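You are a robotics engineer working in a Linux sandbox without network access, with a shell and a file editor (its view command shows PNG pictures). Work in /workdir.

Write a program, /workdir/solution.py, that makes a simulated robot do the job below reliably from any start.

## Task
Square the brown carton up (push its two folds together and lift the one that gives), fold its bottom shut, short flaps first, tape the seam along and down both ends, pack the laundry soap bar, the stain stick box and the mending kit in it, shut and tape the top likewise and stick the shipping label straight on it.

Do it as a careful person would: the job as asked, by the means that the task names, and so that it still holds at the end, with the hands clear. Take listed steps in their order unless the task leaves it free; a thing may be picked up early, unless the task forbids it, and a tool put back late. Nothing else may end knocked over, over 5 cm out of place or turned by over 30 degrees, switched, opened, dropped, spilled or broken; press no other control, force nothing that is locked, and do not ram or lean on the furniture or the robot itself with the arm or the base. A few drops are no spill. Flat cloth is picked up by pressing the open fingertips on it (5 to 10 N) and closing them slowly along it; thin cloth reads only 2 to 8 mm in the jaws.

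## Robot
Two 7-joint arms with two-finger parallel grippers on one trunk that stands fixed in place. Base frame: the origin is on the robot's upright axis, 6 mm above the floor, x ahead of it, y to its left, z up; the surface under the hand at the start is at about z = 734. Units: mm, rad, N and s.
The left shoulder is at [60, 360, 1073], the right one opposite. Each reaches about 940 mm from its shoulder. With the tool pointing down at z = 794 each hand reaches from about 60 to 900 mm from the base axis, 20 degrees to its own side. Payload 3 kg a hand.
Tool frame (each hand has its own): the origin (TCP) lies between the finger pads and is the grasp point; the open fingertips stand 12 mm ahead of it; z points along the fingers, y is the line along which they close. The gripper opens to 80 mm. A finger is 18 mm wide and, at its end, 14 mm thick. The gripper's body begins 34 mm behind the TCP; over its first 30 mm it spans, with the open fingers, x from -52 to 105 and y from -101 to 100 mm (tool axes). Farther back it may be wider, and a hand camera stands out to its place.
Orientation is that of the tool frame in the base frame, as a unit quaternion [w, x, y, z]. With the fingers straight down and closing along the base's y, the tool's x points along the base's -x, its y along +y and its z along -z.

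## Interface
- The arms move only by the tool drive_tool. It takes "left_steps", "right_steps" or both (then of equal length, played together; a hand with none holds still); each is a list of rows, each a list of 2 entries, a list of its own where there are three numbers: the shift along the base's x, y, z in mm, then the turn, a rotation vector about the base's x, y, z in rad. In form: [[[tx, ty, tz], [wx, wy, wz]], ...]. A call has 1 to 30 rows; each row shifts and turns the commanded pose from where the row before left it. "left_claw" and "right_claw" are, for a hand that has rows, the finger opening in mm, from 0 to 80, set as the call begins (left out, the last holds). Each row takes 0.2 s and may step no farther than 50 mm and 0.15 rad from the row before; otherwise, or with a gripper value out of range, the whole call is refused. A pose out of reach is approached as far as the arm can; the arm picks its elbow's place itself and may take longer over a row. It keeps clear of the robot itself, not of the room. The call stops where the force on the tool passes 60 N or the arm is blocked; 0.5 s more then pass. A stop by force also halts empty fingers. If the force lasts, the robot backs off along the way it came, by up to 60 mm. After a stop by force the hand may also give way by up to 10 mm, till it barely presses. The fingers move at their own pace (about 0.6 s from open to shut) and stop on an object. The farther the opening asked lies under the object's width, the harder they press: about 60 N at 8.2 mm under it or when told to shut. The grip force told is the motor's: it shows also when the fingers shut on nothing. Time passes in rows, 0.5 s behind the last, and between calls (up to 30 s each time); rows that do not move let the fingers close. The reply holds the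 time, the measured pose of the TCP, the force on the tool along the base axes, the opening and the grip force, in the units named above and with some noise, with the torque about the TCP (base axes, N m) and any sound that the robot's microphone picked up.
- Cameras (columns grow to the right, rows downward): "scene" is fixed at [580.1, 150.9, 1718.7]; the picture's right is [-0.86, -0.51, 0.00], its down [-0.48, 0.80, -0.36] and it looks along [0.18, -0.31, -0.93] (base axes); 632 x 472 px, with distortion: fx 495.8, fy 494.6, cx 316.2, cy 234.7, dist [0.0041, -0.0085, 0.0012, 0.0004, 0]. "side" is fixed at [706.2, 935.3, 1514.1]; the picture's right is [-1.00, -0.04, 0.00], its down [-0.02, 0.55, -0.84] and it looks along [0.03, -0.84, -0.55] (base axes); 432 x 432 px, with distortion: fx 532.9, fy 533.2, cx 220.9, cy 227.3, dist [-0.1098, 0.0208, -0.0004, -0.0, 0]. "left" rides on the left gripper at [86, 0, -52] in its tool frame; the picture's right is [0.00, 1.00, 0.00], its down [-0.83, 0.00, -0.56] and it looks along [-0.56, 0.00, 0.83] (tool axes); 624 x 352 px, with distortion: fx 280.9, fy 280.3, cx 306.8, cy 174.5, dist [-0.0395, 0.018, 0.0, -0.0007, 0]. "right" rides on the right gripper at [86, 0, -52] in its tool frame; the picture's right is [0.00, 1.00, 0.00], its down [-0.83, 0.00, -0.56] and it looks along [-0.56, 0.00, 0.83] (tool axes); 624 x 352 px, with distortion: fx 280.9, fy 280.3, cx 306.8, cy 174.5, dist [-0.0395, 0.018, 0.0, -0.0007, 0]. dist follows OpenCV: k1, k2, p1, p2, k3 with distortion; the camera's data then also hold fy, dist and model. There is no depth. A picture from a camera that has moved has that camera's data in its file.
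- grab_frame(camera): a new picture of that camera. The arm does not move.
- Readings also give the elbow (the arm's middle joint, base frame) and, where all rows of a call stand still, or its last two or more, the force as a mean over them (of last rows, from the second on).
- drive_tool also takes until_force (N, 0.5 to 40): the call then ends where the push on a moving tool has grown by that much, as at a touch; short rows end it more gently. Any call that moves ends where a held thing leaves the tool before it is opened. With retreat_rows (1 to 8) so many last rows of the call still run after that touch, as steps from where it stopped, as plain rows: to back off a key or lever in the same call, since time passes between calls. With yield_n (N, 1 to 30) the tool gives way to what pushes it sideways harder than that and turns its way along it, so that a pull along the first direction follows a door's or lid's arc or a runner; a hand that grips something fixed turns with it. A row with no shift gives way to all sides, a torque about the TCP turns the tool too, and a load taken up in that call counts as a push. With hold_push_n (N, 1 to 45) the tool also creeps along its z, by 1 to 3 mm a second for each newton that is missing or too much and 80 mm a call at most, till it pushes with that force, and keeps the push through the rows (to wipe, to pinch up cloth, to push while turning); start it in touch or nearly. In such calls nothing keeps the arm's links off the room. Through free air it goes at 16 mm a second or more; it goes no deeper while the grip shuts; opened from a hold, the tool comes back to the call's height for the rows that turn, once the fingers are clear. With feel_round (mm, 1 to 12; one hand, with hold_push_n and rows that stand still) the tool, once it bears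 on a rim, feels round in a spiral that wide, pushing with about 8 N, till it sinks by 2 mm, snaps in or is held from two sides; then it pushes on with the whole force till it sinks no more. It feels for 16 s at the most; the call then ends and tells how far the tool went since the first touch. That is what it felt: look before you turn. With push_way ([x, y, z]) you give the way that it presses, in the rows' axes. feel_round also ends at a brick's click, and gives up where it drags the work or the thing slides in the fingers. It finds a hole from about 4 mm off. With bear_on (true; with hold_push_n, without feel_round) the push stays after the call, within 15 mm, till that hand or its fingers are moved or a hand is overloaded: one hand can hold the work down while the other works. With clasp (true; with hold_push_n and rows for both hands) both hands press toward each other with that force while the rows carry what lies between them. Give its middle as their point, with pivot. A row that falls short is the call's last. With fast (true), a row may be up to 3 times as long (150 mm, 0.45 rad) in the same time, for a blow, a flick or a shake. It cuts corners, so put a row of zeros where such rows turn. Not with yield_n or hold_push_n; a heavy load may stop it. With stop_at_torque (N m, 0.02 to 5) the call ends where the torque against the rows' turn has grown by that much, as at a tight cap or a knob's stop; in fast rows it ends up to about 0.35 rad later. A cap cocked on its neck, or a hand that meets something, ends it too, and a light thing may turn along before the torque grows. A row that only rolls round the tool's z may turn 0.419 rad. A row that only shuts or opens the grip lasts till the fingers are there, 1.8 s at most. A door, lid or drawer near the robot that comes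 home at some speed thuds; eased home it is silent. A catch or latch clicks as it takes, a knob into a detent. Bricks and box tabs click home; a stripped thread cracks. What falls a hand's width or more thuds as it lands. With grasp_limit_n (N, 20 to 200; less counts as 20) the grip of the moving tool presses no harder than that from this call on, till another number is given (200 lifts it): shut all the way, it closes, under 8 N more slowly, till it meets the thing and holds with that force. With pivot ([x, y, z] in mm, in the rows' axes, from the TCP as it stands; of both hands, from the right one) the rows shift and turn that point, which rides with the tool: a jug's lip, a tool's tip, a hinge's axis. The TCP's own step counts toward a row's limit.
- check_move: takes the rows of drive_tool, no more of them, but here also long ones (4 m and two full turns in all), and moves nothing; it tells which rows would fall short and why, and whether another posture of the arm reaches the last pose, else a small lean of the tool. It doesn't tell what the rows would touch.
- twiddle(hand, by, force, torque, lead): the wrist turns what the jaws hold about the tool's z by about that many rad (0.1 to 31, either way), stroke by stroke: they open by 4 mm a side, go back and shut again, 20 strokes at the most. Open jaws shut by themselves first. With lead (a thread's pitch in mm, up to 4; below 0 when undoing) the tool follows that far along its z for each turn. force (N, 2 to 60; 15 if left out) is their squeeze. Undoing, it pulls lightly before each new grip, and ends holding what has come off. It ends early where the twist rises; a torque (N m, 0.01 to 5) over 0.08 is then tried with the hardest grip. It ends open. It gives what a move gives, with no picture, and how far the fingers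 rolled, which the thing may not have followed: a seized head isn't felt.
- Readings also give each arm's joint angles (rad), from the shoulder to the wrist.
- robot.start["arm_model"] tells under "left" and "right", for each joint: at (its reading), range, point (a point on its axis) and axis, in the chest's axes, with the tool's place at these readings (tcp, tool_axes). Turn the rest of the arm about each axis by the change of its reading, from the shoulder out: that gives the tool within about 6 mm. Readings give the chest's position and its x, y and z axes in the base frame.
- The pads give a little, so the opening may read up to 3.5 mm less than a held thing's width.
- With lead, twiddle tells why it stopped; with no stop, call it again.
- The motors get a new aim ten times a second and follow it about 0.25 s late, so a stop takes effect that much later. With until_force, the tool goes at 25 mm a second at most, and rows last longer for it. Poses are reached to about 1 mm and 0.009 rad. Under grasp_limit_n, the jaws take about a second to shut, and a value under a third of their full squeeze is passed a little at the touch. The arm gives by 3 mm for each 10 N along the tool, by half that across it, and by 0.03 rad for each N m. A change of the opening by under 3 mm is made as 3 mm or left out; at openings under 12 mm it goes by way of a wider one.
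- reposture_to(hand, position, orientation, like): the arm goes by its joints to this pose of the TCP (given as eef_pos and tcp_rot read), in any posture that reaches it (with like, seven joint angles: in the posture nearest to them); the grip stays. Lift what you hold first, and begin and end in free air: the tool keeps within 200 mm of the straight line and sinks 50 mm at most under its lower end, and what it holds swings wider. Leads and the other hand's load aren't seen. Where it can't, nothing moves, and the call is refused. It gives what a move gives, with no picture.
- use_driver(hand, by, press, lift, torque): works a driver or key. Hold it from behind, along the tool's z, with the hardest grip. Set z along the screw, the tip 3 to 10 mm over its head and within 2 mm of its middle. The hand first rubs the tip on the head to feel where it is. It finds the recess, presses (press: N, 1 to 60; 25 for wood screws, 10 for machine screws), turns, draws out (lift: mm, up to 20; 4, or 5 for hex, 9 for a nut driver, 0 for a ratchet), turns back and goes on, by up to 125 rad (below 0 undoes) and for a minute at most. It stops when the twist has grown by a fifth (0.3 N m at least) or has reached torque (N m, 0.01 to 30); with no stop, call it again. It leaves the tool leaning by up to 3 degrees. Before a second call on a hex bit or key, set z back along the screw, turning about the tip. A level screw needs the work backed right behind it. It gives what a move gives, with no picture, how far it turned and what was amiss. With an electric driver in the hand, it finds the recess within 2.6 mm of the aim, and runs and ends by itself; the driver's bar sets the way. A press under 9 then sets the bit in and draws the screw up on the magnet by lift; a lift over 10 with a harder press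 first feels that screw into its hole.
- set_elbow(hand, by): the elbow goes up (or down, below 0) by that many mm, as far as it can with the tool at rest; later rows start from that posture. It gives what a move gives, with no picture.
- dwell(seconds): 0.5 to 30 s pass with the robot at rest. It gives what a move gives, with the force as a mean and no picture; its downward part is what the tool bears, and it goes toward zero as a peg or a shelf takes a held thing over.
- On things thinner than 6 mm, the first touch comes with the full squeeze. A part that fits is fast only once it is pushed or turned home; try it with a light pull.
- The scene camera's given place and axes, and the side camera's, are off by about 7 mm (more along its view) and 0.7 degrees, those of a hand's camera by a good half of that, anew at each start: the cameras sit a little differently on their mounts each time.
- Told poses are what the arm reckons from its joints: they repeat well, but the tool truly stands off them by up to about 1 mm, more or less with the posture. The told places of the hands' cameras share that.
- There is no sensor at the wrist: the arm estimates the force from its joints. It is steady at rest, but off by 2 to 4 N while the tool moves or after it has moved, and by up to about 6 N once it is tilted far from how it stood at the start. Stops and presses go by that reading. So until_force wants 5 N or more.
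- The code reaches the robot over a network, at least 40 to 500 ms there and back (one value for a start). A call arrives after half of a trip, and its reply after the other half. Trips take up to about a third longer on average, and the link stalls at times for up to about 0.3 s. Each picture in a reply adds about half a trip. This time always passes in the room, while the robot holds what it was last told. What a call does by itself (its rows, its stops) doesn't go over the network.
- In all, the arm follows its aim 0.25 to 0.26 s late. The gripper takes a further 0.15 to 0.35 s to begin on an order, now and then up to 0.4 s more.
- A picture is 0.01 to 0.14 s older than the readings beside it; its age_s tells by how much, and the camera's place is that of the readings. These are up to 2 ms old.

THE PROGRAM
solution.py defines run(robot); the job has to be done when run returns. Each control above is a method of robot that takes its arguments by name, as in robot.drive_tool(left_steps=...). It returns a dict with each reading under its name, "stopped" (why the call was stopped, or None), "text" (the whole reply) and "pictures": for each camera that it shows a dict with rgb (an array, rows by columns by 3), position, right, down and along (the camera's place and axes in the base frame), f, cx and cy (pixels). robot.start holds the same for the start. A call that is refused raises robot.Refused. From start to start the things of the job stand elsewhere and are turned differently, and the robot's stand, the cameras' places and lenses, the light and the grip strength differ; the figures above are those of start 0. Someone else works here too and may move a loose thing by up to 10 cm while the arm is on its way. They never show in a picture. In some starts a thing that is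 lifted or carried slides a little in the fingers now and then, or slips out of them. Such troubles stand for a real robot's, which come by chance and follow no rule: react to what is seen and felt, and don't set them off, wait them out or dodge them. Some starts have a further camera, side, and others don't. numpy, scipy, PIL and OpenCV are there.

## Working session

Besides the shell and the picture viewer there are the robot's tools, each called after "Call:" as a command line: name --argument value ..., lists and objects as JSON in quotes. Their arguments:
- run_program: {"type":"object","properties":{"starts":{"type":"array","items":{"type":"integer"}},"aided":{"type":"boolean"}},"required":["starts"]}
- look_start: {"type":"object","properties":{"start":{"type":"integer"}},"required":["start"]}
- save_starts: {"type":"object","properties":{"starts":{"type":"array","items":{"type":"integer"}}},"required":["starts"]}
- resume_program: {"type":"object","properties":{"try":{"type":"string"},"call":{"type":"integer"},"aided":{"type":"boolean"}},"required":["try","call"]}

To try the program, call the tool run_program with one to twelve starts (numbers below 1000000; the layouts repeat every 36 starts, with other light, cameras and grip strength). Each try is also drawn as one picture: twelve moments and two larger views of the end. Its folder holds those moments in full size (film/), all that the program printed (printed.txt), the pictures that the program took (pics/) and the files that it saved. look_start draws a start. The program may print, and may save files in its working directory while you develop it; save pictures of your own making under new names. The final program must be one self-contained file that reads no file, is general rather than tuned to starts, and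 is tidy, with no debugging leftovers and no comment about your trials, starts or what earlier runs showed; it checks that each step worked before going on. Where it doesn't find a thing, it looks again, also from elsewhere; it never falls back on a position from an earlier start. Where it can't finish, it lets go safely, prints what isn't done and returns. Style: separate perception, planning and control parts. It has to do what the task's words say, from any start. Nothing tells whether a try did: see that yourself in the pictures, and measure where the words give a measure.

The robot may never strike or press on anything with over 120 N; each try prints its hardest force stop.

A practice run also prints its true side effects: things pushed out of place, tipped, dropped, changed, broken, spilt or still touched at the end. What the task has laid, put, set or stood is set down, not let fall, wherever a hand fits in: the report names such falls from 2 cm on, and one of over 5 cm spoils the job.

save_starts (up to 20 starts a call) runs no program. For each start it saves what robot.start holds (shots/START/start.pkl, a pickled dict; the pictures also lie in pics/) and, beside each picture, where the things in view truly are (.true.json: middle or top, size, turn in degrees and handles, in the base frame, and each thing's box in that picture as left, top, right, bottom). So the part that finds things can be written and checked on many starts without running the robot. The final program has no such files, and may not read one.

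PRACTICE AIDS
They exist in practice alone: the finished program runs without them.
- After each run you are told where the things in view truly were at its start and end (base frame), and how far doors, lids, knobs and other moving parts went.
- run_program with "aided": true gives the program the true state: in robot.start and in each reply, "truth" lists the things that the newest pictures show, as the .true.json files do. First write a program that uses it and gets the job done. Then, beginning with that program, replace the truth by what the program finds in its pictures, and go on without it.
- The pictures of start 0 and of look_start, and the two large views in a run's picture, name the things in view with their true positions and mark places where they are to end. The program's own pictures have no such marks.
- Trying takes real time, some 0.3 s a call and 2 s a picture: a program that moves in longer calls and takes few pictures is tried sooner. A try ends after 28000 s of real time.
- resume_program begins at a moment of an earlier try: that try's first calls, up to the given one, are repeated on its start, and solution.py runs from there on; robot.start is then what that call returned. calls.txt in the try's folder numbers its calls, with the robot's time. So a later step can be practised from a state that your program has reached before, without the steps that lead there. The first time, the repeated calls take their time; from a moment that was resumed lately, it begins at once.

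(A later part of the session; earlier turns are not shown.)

View /tmp/m.png

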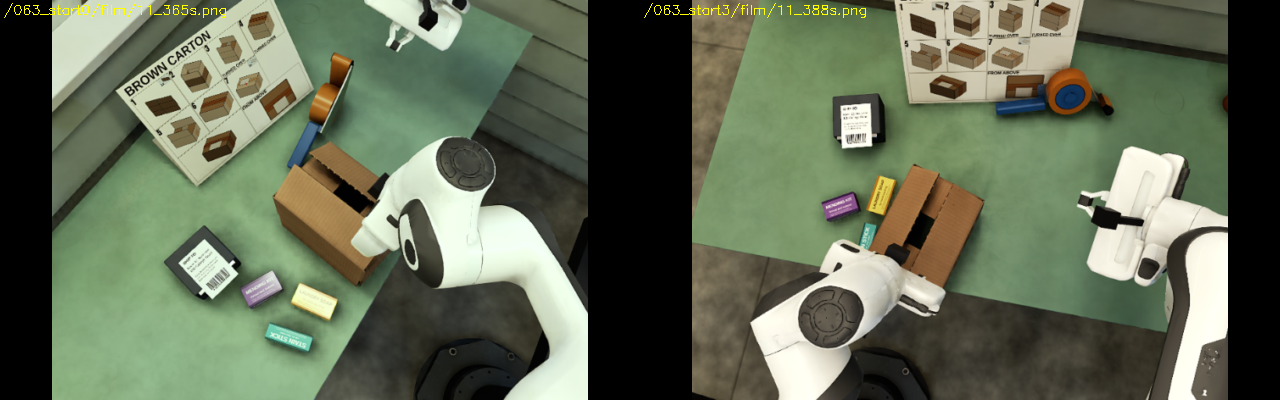

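```bash
cd /workdir && sed -n 1,385p src/10_vision.py
```

```text
# ----------------------------------------------------------------------------
# Perception: pictures, colours, and models fitted to outlines
# ----------------------------------------------------------------------------

TABLE_CHROMA = vec(-.11, -.25)
# For each colour, its range of hues and its least saturation.
HUES = {"table": (68, 146, .09), "brown": (8, 42, .30), "amber": (36, 42, .6), "yellow": (42, 64, .33),
        "green": (136, 152, .48), "teal": (152, 197, .25), "blue": (198, 245, .28), "purple": (255, 330, .15)}
EVIDENCE = {
    "anything": (1, {}),
    "card": (-.6, {"table": -1, "yellow": .3, "brown": 1}),
    "blue": (-1, {"blue": 1}),
    "roll": (-.3, {"table": -1, "brown": 1, "blue": .3}),
    "label": (-1, {"white": 1}),
    "feeder": (.3, {"table": -1, "brown": -1, "yellow": -1, "dark": 1}),
    SOAP: (-.4, {"table": -1, "pale": .5, "brown": -.05, "amber": .7, "purple": -1, "teal": -1, "yellow": 1}),
    STICK: (-.2, {"table": -1, "pale": .5, "brown": -1, "yellow": -1, "purple": -1, "green": 1, "teal": 1}),
    KIT: (-.2, {"table": -1, "pale": .5, "brown": -1, "yellow": -1, "teal": -1, "purple": 1}),
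}

Part = namedtuple("Part", "stuff corners")
Fit = namedtuple("Fit", "values support count")


def table_chroma(rgb):
    """The logarithms of the table's red and blue over its green, which tell the colour cast; or None."""
    small = cv2.resize(rgb, None, fx=.25, fy=.25, interpolation=cv2.INTER_AREA).reshape(-1, 3) / 255 + .02
    chroma = np.log(small[:, [0, 2]] / small[:, 1:2])
    green = (chroma.sum(1) < -.15) & (chroma[:, 0] < .03) & (small[:, 1] > .2) & (small[:, 1] < .98)
    return np.median(chroma[green], 0) if green.mean() > .08 else None


class View:
    """A picture of a hand camera; mount is that camera's shared error estimate."""

    def __init__(self, picture, mount, gap, chroma):
        self.raw = picture["rgb"].astype(np.float32) / 255
        self.told = Pose(picture["position"], np.c_[picture["right"], picture["down"], picture["along"]])
        self.focal = vec(picture["f"], picture.get("fy", picture["f"]))
        self.centre = vec(picture["cx"], picture["cy"])
        self.dist = vec(*picture.get("dist", [0] * 5))
        self.mount = mount
        red, blue = np.exp(TABLE_CHROMA - chroma)
        self.rgb = cv2.GaussianBlur(self.raw * np.float32([red, 1, blue]), (0, 0), .8)
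        self.seen = self._beside_fingers(gap)
        self.colours = self._classify()
        self._evidence = {}

    def _beside_fingers(self, gap):
        seen = np.ones(self.raw.shape[:2], np.uint8)
        for side in (1, -1):
            finger = np.r_[block((-15, 15), (-7, 21), [18]), block((-16, 16), (-6, 36), [-40])] + Y * gap / 2
            outline = self._to_pixels(CAMERA.local(finger * (1, side, 1)))
            cv2.fillConvexPoly(seen, cv2.convexHull(outline.astype(np.int32)), 0)
        return seen > 0

    def _classify(self):
        hue, saturation, value = cv2.split(cv2.cvtColor(self.rgb, cv2.COLOR_RGB2HSV))
        found = {name: (hue >= low) & (hue < high) & (saturation > least) & (value > .07)
                 for name, (low, high, least) in HUES.items()}
        level = np.median(value[found["table"]]) if found["table"].any() else .6
        found["lit table"] = found["table"] & (value > .55 * level)
        found["dark"] = ~found["table"] & (value < .35 * level)
        found["pale"] = (saturation < .33) & (value > np.where(found["table"], 1.35, .9) * level)
        white = (saturation < .22) & (value > np.where(found["table"], 1.3, .95) * level)
        found["white"] = cv2.morphologyEx(white.astype(np.uint8), cv2.MORPH_CLOSE, np.ones((3, 3))) > 0
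        return {name: mask & self.seen for name, mask in found.items()}

    def evidence(self, stuff):
        """For each pixel, from -1 to 1, how much it looks like that stuff."""
        if stuff not in self._evidence:
            other, weights = EVIDENCE[stuff]
            image = np.float32(other) * self.seen
            for colour, weight in weights.items():
                image[self.colours[colour]] = weight
            self._evidence[stuff] = image
        return self._evidence[stuff]

    @property
    def camera(self):
        return self.told @ Pose(self.mount[:3], turn(self.mount[3:]))

    def _to_pixels(self, points):
        x, y = np.clip(points[:, :2] / np.maximum(points[:, 2:], 1), -3, 3).T
        k1, k2, p1, p2, k3 = self.dist
        r = np.minimum(x * x + y * y, 2.2)
        gain = 1 + r * (k1 + r * (k2 + r * k3))
        bent = np.c_[x * gain + 2 * p1 * x * y + p2 * (r + 2 * x * x), y * gain + 2 * p2 * x * y + p1 * (r + 2 * y * y)]
        return bent * self.focal + self.centre

    def project(self, points):
        points = np.asarray(points, float)
        return self._to_pixels(self.camera.local(points.reshape(-1, 3))).reshape(*points.shape[:-1], 2)

    def on_level(self, pixel, z):
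        """The point at height z that shows at that pixel."""
        matrix = np.r_[np.c_[np.diag(self.focal), self.centre], [Z]]
        x, y = cv2.undistortPoints(np.float64([[pixel]]), matrix, self.dist).ravel()
        origin, ray = self.camera.p, self.camera.R @ (x, y, 1)
        return origin + ray * (z - origin[2]) / min(ray[2], -1e-3)

    def at(self, image, points):
        return sample(image, self.project(points))

    def blobs(self, colour, z, most=3):
        """Where the largest patches of a colour lie, if they are at height z."""
        mask = cv2.morphologyEx(self.colours[colour].astype(np.uint8), cv2.MORPH_OPEN, np.ones((3, 3)))
        _, _, stats, middles = cv2.connectedComponentsWithStats(cv2.dilate(mask, np.ones((5, 5))))
        order = 1 + np.argsort(-stats[1:, cv2.CC_STAT_AREA])[:most]
        return [self.on_level(middles[k], z) for k in order if stats[k, cv2.CC_STAT_AREA] > 90]


def sample(image, pixels):
    spots = np.float32(pixels).reshape(-1, pixels.shape[-2], 2)
    found = cv2.remap(np.float32(image), spots, None, cv2.INTER_LINEAR)
    return found.reshape(pixels.shape[:-1] + image.shape[2:])


def coverage(parts, views):
    """The evidence inside the parts' silhouettes, summed over the views."""
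    total = 0.
    for view, stuff in itertools.product(views, {part.stuff for part in parts}):
        image = view.evidence(stuff)
        outlines = [view.project(part.corners) for part in parts if part.stuff == stuff]
        low = np.clip(np.vstack(outlines).min(0), 0, image.shape[::-1]).astype(int)
        high = np.clip(np.vstack(outlines).max(0) + 1, 0, image.shape[::-1]).astype(int)
        window = image[low[1]:high[1], low[0]:high[0]]
        if window.size:
            mask = np.zeros(window.shape, np.uint8)
            for outline in outlines:
                cv2.fillConvexPoly(mask, cv2.convexHull(np.int32(8 * (outline - low))), 1, shift=3)
            total += cv2.mean(window, mask)[0] * cv2.countNonZero(mask)
    return total


def search(model, guesses, steps, views):
    """The model's values that cover the most evidence, climbing from the best guesses."""
    def score(values):
        return coverage(model(values), views)

    def climb(values):
        best = score(values)
        for scale in (1, .5, .25):
            moves = [sign * scale * move for move in np.diag(steps) if move.any() for sign in (1, -1)]
            for _ in range(20):
                scores = [score(values + move) for move in moves]
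                if max(scores) <= best:
                    break
                values, best = values + moves[int(np.argmax(scores))], max(scores)
        return values

    return max(map(climb, sorted(np.array(guesses, float), key=score, reverse=True)[:4]), key=score)


def silhouette(parts, view):
    """Points along the outline: their weights on the corners, pixels, outward normals and stuffs."""
    pixels = [view.project(part.corners) for part in parts]
    hulls = [cv2.convexHull(np.float32(p), returnPoints=False).ravel() for p in pixels]
    corners = np.vstack([part.corners for part in parts])
    pick = np.split(np.eye(len(corners)), np.cumsum([len(p) for p in pixels])[:-1])
    weights, ways, stuffs = [], [], []
    covered = {part.stuff: np.zeros(view.seen.shape, np.uint8) for part in parts}
    for part, spots, hull, rows in zip(parts, pixels, hulls, pick):
        first = len(weights)
        for a, b in zip(hull, np.roll(hull, -1)):
            count = int(np.clip(np.linalg.norm(spots[b] - spots[a]) / 5, 1, 60))
            for t in (np.arange(count) + .5) / count:
                weights.append((1 - t) * rows[a] + t * rows[b])
                ways.append(unit(part.corners[b] - part.corners[a]))
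                stuffs.append(part.stuff)
        outline = view.project(np.array(weights[first:]) @ corners)
        cv2.fillPoly(covered[part.stuff], [np.int32(8 * outline)], 1, shift=3)
    weights, stuffs = np.array(weights), np.array(stuffs)
    spots = view.project(weights @ corners)
    normals = (view.project(weights @ corners + ways) - spots) @ [[0, -1], [1, 0]]
    normals /= np.linalg.norm(normals, axis=1, keepdims=True) + 1e-9
    keep = sample(view.seen, spots[:, None] + vec(-4, 4)[:, None] * normals[:, None]).min(1) > .99
    for stuff, mask in covered.items():
        keep &= (stuffs != stuff) | (sample(mask, spots + 2.5 * normals) < .01)
    return weights[keep], spots[keep], normals[keep], stuffs[keep]


def find_edges(view, spots, normals, stuffs, reach):
    """Where the stuff ends along each normal, and whether it does so within reach pixels."""
    offsets = np.arange(-reach - 3.5, reach + 4)
    lines = spots[:, None] + offsets[:, None] * normals[:, None]
    profiles = np.zeros(lines.shape[:2])
    for stuff in set(stuffs):
        profiles[stuffs == stuff] = sample(view.evidence(stuff), lines[stuffs == stuff])
    drops = np.lib.stride_tricks.sliding_window_view(profiles, 8, 1) @ vec(1, 1, 1, 1, -1, -1, -1, -1) / 4
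    places = np.arange(-reach, reach + 1)
    best = np.argmax(drops - .2 * np.abs(places) / reach, 1)
    rough = spots + places[best, None] * normals
    colours = sample(view.raw, rough[:, None] + np.linspace(-2.5, 2.5, 21)[:, None] * normals[:, None])
    change = colours[:, :1] - colours[:, -1:]
    inside = np.sum((colours - colours[:, -1:]) * change, 2) / (np.sum(change ** 2, 2) + 1e-6)
    fine = 5.25 * (np.clip(inside, 0, 1).mean(1) - .5)
    return rough + fine[:, None] * normals, drops[np.arange(len(best)), best] > .7


def fit(model, values, spreads, views, reaches=(9, 5, 3)):
    """Fits the model's outline to the edges seen; spreads say how well the values are known."""
    prior = values = np.array(values, float)
    for reach in reaches:
        sightings, total = [], 0
        for view in views:
            weights, spots, normals, stuffs = silhouette(model(values), view)
            total += len(spots)
            if len(spots):
                edges, found = find_edges(view, spots, normals, stuffs, reach)
                sightings.append((view, weights[found], edges[found], normals[found]))

        def misfit(scaled):
            corners = np.vstack([part.corners for part in model(prior + scaled * spreads)])
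            gaps = [np.sum((view.project(w @ corners) - e) * n, 1) for view, w, e, n in sightings]
            return np.concatenate([scaled] + [np.sign(gap) * np.sqrt(np.log1p(gap ** 2)) for gap in gaps])

        solved = least_squares(misfit, (values - prior) / spreads, max_nfev=25)
        values = prior + solved.x * spreads
    close = int(np.sum(np.abs(solved.fun[len(values):]) < 1.2))
    return Fit(values, close / max(total, 1), close)


def placed(parts, values, table):
    pose = flat(values[0], values[1], table, values[2])
    return [Part(part.stuff, pose(part.corners)) for part in parts]


def good_parts(name):
    length, width, height = GOODS[name]
    return [Part(name, block((-length / 2, length / 2), (-width / 2, width / 2), (0, height)))]


def flat_carton_parts():
    def panel(half, left, right):
        return Part("card", np.array([(x, y, z + dz) for x in (-half, half) for y, z in (left, right) for dz in (-2, 2)]))

    return [panel(HALF_TUBE, (118, 2), (-118, 2)), panel(HALF_TUBE - 4, (-122, 2), (-288, 8)),
            panel(HALF_TUBE - 4, (118, 6), (-48, 12)), panel(HALF_TUBE, (-52, 12), (-288, 12)),
            panel(50.5, (LEFT_FOLD, 6), (-50, 12)), panel(50.5, (-50, 12), (RIGHT_FOLD, 12))]


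def tube_parts(angle):
    """The opened carton lying on a long wall, its end walls raised to that angle."""
    top = vec(0, -170 * np.cos(angle), 8 + 170 * np.sin(angle))
    long_walls = block((-HALF_TUBE, HALF_TUBE), (-120, 120), [0])
    end_walls = block((4 - HALF_TUBE, HALF_TUBE - 4), (-HALF_LONG, HALF_LONG), [2])
    return [Part("card", np.r_[long_walls, long_walls + top, end_walls, end_walls + top - 4 * Z])]


def standing_parts(height, skew, long_flaps=(), short_flaps=()):
    """The standing carton up to the height of its shut top, and its raised flaps (angles inward)."""
    shapes = [block((-HALF_LONG, HALF_LONG), (-HALF_WIDE, HALF_WIDE), (0, height - 4))]
    for side, angle in zip((1, -1), long_flaps):
        shapes.append(Pose((0, side * 87, height - 2), turn(X * side * angle))(block((-119, 119), (-2, 2), (0, FLAP))))
    for side, angle in zip((1, -1), short_flaps):
        shapes.append(Pose((side * 122, 0, height - 6), turn(-Y * side * angle))(block((-2, 2), (-83, 83), (0, FLAP))))
    return [Part("card", corners + skew * corners[:, 1:2] * X) for corners in shapes]


GUN_PARTS = [Part("blue", block((-153, -22), (-28, -8), (13, 45))), Part("blue", drum(*GUN_HUB[:2], 37, [GUN_HUB[2]])),
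             Part("roll", drum(*GUN_HUB[:2], 53.5, (5, 53)))]
LABEL_PART = Part("label", block((-LABEL_LONG / 2, LABEL_LONG / 2), (-LABEL_WIDE / 2, LABEL_WIDE / 2), [0]))
FEEDER_PARTS = [Part("label", LABEL_PART.corners + Z * FEEDER_HEIGHT),
                Part("feeder", block((-33, 85), (-60, 60), (0, FEEDER_HEIGHT)))]


def locate(parts, guesses, views, table, step=8., least=.45):
    """The pose on the table at which the parts match the views, or None."""
    def model(values):
        return placed(parts, values, table)

    if not len(guesses):
        return None
    size = np.ptp(np.vstack([part.corners for part in parts]), axis=0).max()
    rough = search(model, guesses, (step, step, 2 * step / size), views)
    found = fit(model, rough, vec(15, 15, .2), views)
    if found.support < least or found.count < 14 or filled(model(found.values), views) < .25:
        return None
    return flat(found.values[0], found.values[1], table, found.values[2])


def guesses_at(points, anchor, yaws):
    """Poses at which a thing's point anchor lies at one of the points."""
    return [(*(point - turn(Z * yaw) @ anchor)[:2], yaw) for point in points for yaw in rad(yaws)]


def find_flat_carton(views, table):
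    middles = [point for view in views for point in view.blobs("brown", table + 10, 2)]
    guesses = guesses_at(middles, Y * (LEFT_FOLD + RIGHT_FOLD) / 2, np.arange(-45, 46, 15))
    return locate(flat_carton_parts(), guesses, views, table, 20.)


# How a thing is looked for: its colours with their heights, the point of it that shows them, and its possible turns.
CLUES = {SOAP: ({"yellow": 20}, 0 * X, range(0, 180, 20)),
         STICK: ({"teal": 20}, 0 * X, range(0, 180, 20)),
         KIT: ({"purple": 20}, 0 * X, range(0, 180, 20)),
         GUN: ({"blue": GUN_HUB[2]}, GUN_HUB, range(-180, 180, 6)),
         LABEL: ({"white": FEEDER_HEIGHT, "dark": 45}, 0 * X, range(-60, 61, 15))}


def find(name, views, table, possible):
    """The pose of a thing lying on the table at a possible place, or None."""
    if name == CARTON:
        return find_flat_carton(views, table)
    colours, anchor, yaws = CLUES[name]
    points = [point for view in views for colour, height in colours.items()
              for point in [point for point in view.blobs(colour, table + height, 10) if possible(point)][:3]]
    return locate(PARTS[name], guesses_at(points, anchor, yaws), views, table, least=.35 if name == GUN else .45)


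def ground_map(views, colour, points):
    """The share of the views seeing each point that show the colour there."""
    seeing = sum(view.at(view.seen, points) for view in views)
    return sum(view.at(view.colours[colour], points) for view in views) / np.maximum(seeing, 1)


def ground_grid(table):
    return np.stack(np.meshgrid(np.arange(250, 1300, 4.), np.arange(-900, 700, 4.), [table]), -1)[:, :, 0]


def find_table_top(views, table):
    """The convex outline of the table's top as far as it is seen, or None."""
    grid = ground_grid(table)
    top = cv2.morphologyEx(np.uint8(ground_map(views, "lit table", grid) > .3), cv2.MORPH_OPEN, np.ones((9, 9)))
    _, patches, stats, _ = cv2.connectedComponentsWithStats(top)
    large = (stats[:, cv2.CC_STAT_AREA] > 2500)[patches] & (top > 0)
    return cv2.convexHull(np.float32(grid[large][:, :2])) if large.any() else None


def find_board(views, table):
    """The middle of the foot of the instruction board, x toward its back, or None."""
    grid = ground_grid(table)[::2]
    top = ground_map(views, "table", grid)
    white = ground_map(views, "white", grid) + ground_map(views, "pale", grid) > .5

    def run(mask, first, last):
        return np.all([np.roll(mask, -k, 1) for k in range(first, last)], 0)

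    def members(angle):
        depth = points[:, :2] @ (np.cos(angle), np.sin(angle))
        near = np.abs(depth[:, None] - depth) < 7
        return near[np.argmax(near.sum(1))]

    points = grid[run(top > .3, -8, -3) & run(~white, -1, 0) & run(white, 0, 2) & run(top < .2, 2, 30)]
    if len(points) < 15:
        return None
    line = points[max(map(members, rad(np.arange(-40, 41))), key=np.sum)]
    slope = np.polyfit(line[:, 1], line[:, 0], 1)[0]
    return flat(*line.mean(0), -np.arctan(slope))


PARTS = {CARTON: flat_carton_parts(), GUN: GUN_PARTS, LABEL: FEEDER_PARTS, **{name: good_parts(name) for name in GOODS}}


def in_sight(name, pose, views):
    corners = pose(np.vstack([part.corners for part in PARTS[name]]))
    return any(view.at(view.seen, corners).mean() > .6 for view in views)


def track(name, pose, views):
    """The thing's exact pose if it still lies about where it was, else None."""
    found = fit(lambda values: placed(PARTS[name], values, pose.p[2]), (*pose.p[:2], pose.yaw), vec(3, 3, .05), views)
    return flat(*found.values[:2], pose.p[2], found.values[2]) if found.support > .6 and found.count > 20 else None


def filled(parts, views):
    """The mean evidence inside the parts' silhouettes, from -1 to 1."""
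    return coverage(parts, views) / max(coverage([Part("anything", part.corners) for part in parts], views), 1)


def close_up(name, pose, view, lifted):
    """The likeliest pose of a good between the fingers, near the expected one, and how well it is filled."""
    def moved(values):
        return pose @ Pose(values[:3], turn(values[3:]))

    def model(values):
        return [Part(part.stuff, moved(values)(part.corners)) for part in PARTS[name]]

    guesses = [(0, 0, -15 * np.sin(sag), 0, sag, 0) for sag in (0, .25, .5)[:3 if lifted else 1]]
    values = search(model, guesses, (3, 1, 2, 0, .08, 0) if lifted else (2, 2, 1, 0, 0, .04), [view])
    return moved(values), filled(model(values), [view])
```

```bash
cd /workdir && grep -n "left the tool" runs/0[4-6]*/log.txt | grep -v '!!' | cut -c1-170; ls runs/063_start0 | grep -v '^v[0-9]' | tr '\n' ' '; cat src/00_head.py | sed -n 1,118p
```

```text
runs/044_start110/log.txt:152:[139] 254s jaws<_x  |l 448,86,756 F-2,-2,2 g34.6/45.1 q0.3,0.5,0.4,2.4,1.5,-0.0,-2.1 stopped in row 3 (left hand): the held thing left the t
runs/044_start110/log.txt:153:FAILED step 0 call 139: Stopped stopped in row 3 (left hand): the held thing left the tool; the commanded pose is now the measured one
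runs/044_start110/log.txt:165:<run_path>.Stopped: stopped in row 3 (left hand): the held thing left the tool; the commanded pose is now the measured one
runs/044_start2/log.txt:56:[50] 76s jaws<_x  |l 445,94,756 F-1,-1,-0 g35.0/14.7 q0.2,0.5,0.5,2.4,1.5,-0.0,-2.2 stopped in row 3 (left hand): the held thing left the tool;
runs/044_start2/log.txt:57:FAILED step 0 call 50: Stopped stopped in row 3 (left hand): the held thing left the tool; the commanded pose is now the measured one
runs/044_start2/log.txt:69:<run_path>.Stopped: stopped in row 3 (left hand): the held thing left the tool; the commanded pose is now the measured one
runs/045_start146/log.txt:44:[36] 67s jaws<_x  |l 433,35,758 F1,-1,2 g33.7/2.4 q0.2,0.6,0.6,2.4,1.0,-0.1,-1.7 stopped in row 3 (left hand): the held thing left the tool; 
runs/045_start146/log.txt:45:FAILED step 0 call 36: Stopped stopped in row 3 (left hand): the held thing left the tool; the commanded pose is now the measured one
runs/045_start146/log.txt:57:<run_path>.Stopped: stopped in row 3 (left hand): the held thing left the tool; the commanded pose is now the measured one
runs/045_start218/log.txt:76:[63] 97s jaws<_x  |l 688,269,768 F2,-1,0 g52.1/4.4 q0.4,0.7,-0.2,1.9,0.4,0.5,0.1 stopped in row 3 (left hand): the held thing left the tool; 
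runs/045_start218/log.txt:77:FAILED step 0 call 63: Stopped stopped in row 3 (left hand): the held thing left the tool; the commanded pose is now the measured one
runs/045_start218/log.txt:89:<run_path>.Stopped: stopped in row 3 (left hand): the held thing left the tool; the commanded pose is now the measured one
runs/045_start74/log.txt:11:[9] 13s jaws<_x  |l 445,95,757 F-4,1,0 g31.4/18.3 q0.3,0.5,0.4,2.4,1.5,0.0,-2.2 heard: crack stopped in row 3 (left hand): the held thing left
runs/045_start74/log.txt:12:FAILED step 0 call 9: Stopped stopped in row 3 (left hand): the held thing left the tool; the commanded pose is now the measured one
runs/045_start74/log.txt:24:<run_path>.Stopped: stopped in row 3 (left hand): the held thing left the tool; the commanded pose is now the measured one
runs/047_start74/log.txt:122:[112] 153s claw<_x  |l 576,73,762 F-1,3,0 g49.9/30.6 q0.4,0.7,0.1,2.0,-0.1,0.5,0.5 stopped in row 1 (left hand): the held thing left the tool
runs/060_start0/log.txt:185:[143] 383s _cross<travel  |r 739,-523,942 F-2,-1,-2 g0.0/45.6 q-0.2,0.7,-0.1,1.5,0.5,1.2,-0.1 stopped in row 9 (right hand): the held thing le
runs/060_start5/log.txt:279:[229] 576s holds<holds_lightly  |r 522,175,786 F-0,-1,-2 g35.8/1.6 q0.4,1.1,0.6,1.2,-0.3,1.2,-2.2 stopped in row 4 (right hand): the held thin
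runs/063_start0/log.txt:170:[131] 363s _cross<travel  |r 755,-455,1036 F-2,-0,-2 g0.0/46.2 q-0.3,0.6,0.0,1.4,0.9,1.4,0.5 heard: thud stopped in row 17 (right hand): the h
runs/063_start3/log.txt:157:[121] 386s _cross<travel  |r 804,-384,1122 F-0,1,0 g0.0/29.7 q-0.3,0.6,0.0,1.2,1.0,1.4,0.9 heard: thud stopped in row 24 (right hand): the hel
runs/063_start9/log.txt:454:[385] 920s take_good<pack_good  |r 660,67,811 F2,0,-1 g51.2 q0.2,0.9,0.5,1.5,-0.1,0.6,-1.2 stopped in row 4 (right hand): the held thing left 
calls.txt film film.png log.txt pics printed.txt solution.py state0.pkl state1.pkl state2.pkl state3.pkl state4.pkl state5.pkl """Erect a flat carton, tape its bottom, pack three goods, tape its top and label it.

Parts: measures, perception (hand cameras), planning (reach and clearance),
control (arm motion) and the job itself. Units are mm, N, s and rad; angles
in tables of poses are degrees.
"""
import contextlib
import itertools
from collections import namedtuple

import cv2
import numpy as np
from scipy.optimize import least_squares
from scipy.spatial.transform import Rotation

X, Y, Z = np.eye(3)
HANDS = ("left", "right")
SIDE = {"left": 1, "right": -1}
rad = np.radians


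class Failure(Exception):
    """A step of the job cannot be done."""


def vec(*values):
    return np.array(values, float)


def unit(v):
    return np.asarray(v, float) / np.linalg.norm(v)


def turn(rotvec):
    return cv2.Rodrigues(np.asarray(rotvec, float))[0]


def rotvec(matrix):
    return Rotation.from_matrix(matrix).as_rotvec()


def wrap(angle, period=2 * np.pi):
    return (angle + period / 2) % period - period / 2


def axes(z, x):
    """The rotation with that z axis whose x axis is nearest to x."""
    z = unit(z)
    x = unit(x - z * np.dot(x, z))
    return np.c_[x, np.cross(z, x), z]


class Pose:
    """A place p and a rotation R; calling it maps local points to its parent's frame."""

    def __init__(self, p, R=np.eye(3)):
        self.p, self.R = np.asarray(p, float), R

    def __call__(self, *point):
        return self.p + np.asarray(point[0] if len(point) == 1 else point, float) @ self.R.T

    def __matmul__(self, other):
        return Pose(self(other.p), self.R @ other.R)

    def __add__(self, shift):
        return Pose(self.p + shift, self.R)

    def local(self, point):
        return (np.asarray(point, float) - self.p) @ self.R

    def inverse(self):
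        return Pose(-self.p @ self.R, self.R.T)

    def toward(self, other, part):
        return Pose(self.p + part * (other.p - self.p), turn(part * rotvec(other.R @ self.R.T)) @ self.R)

    @property
    def yaw(self):
        return np.arctan2(self.R[1, 0], self.R[0, 0])


def flat(x, y, z, yaw):
    return Pose((x, y, z), turn(Z * yaw))


def block(x, y, z):
    """The corners of the box with those three ranges."""
    return np.array(list(itertools.product(x, y, z)), float)


def drum(x, y, radius, heights):
    angles = np.linspace(0, 2 * np.pi, 28, endpoint=False)
    return np.array([(x + radius * np.cos(a), y + radius * np.sin(a), z) for a in angles for z in heights])


# ----------------------------------------------------------------------------
# Measures of the hand and of the things
# ----------------------------------------------------------------------------

DOWN = axes(-Z, -X)
FINGERTIP = 12
CAMERA = Pose((86, 0, -52), np.c_[Y, unit((-.8275, 0, -.5615)), unit((-.5615, 0, .8275))])

CARTON, GUN, LABEL, BOARD = "carton", "tape gun", "shipping label", "instruction board"
SOAP, STICK, KIT = "laundry soap bar", "stain stick box", "mending kit"
GOODS = {STICK: vec(100, 36, 36), SOAP: vec(95, 50, 34), KIT: vec(85, 52, 28)}

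# The standing carton's frame lies on the table under its middle, x along the seam.
HALF_LONG, HALF_WIDE, OPEN_HEIGHT, SHUT_HEIGHT, FLAP = 124, 89, 189, 105.5, 85
# The flat carton's frame lies under the middle of its lower long wall, y toward the left fold.
LEFT_FOLD, RIGHT_FOLD, HALF_TUBE = 120, -290, 136.5

# The gun's frame lies on the table under its middle, x toward its head.
GUN_GRASP, GUN_ROLLER, GUN_HUB = vec(-40, -18, 29), vec(141, -50, 29), vec(39, 9, 54)

# The label's frame lies on the table under its middle, x from its free end to the feeder.
LABEL_LONG, LABEL_WIDE, FEEDER_HEIGHT = 114, 76, 75
```

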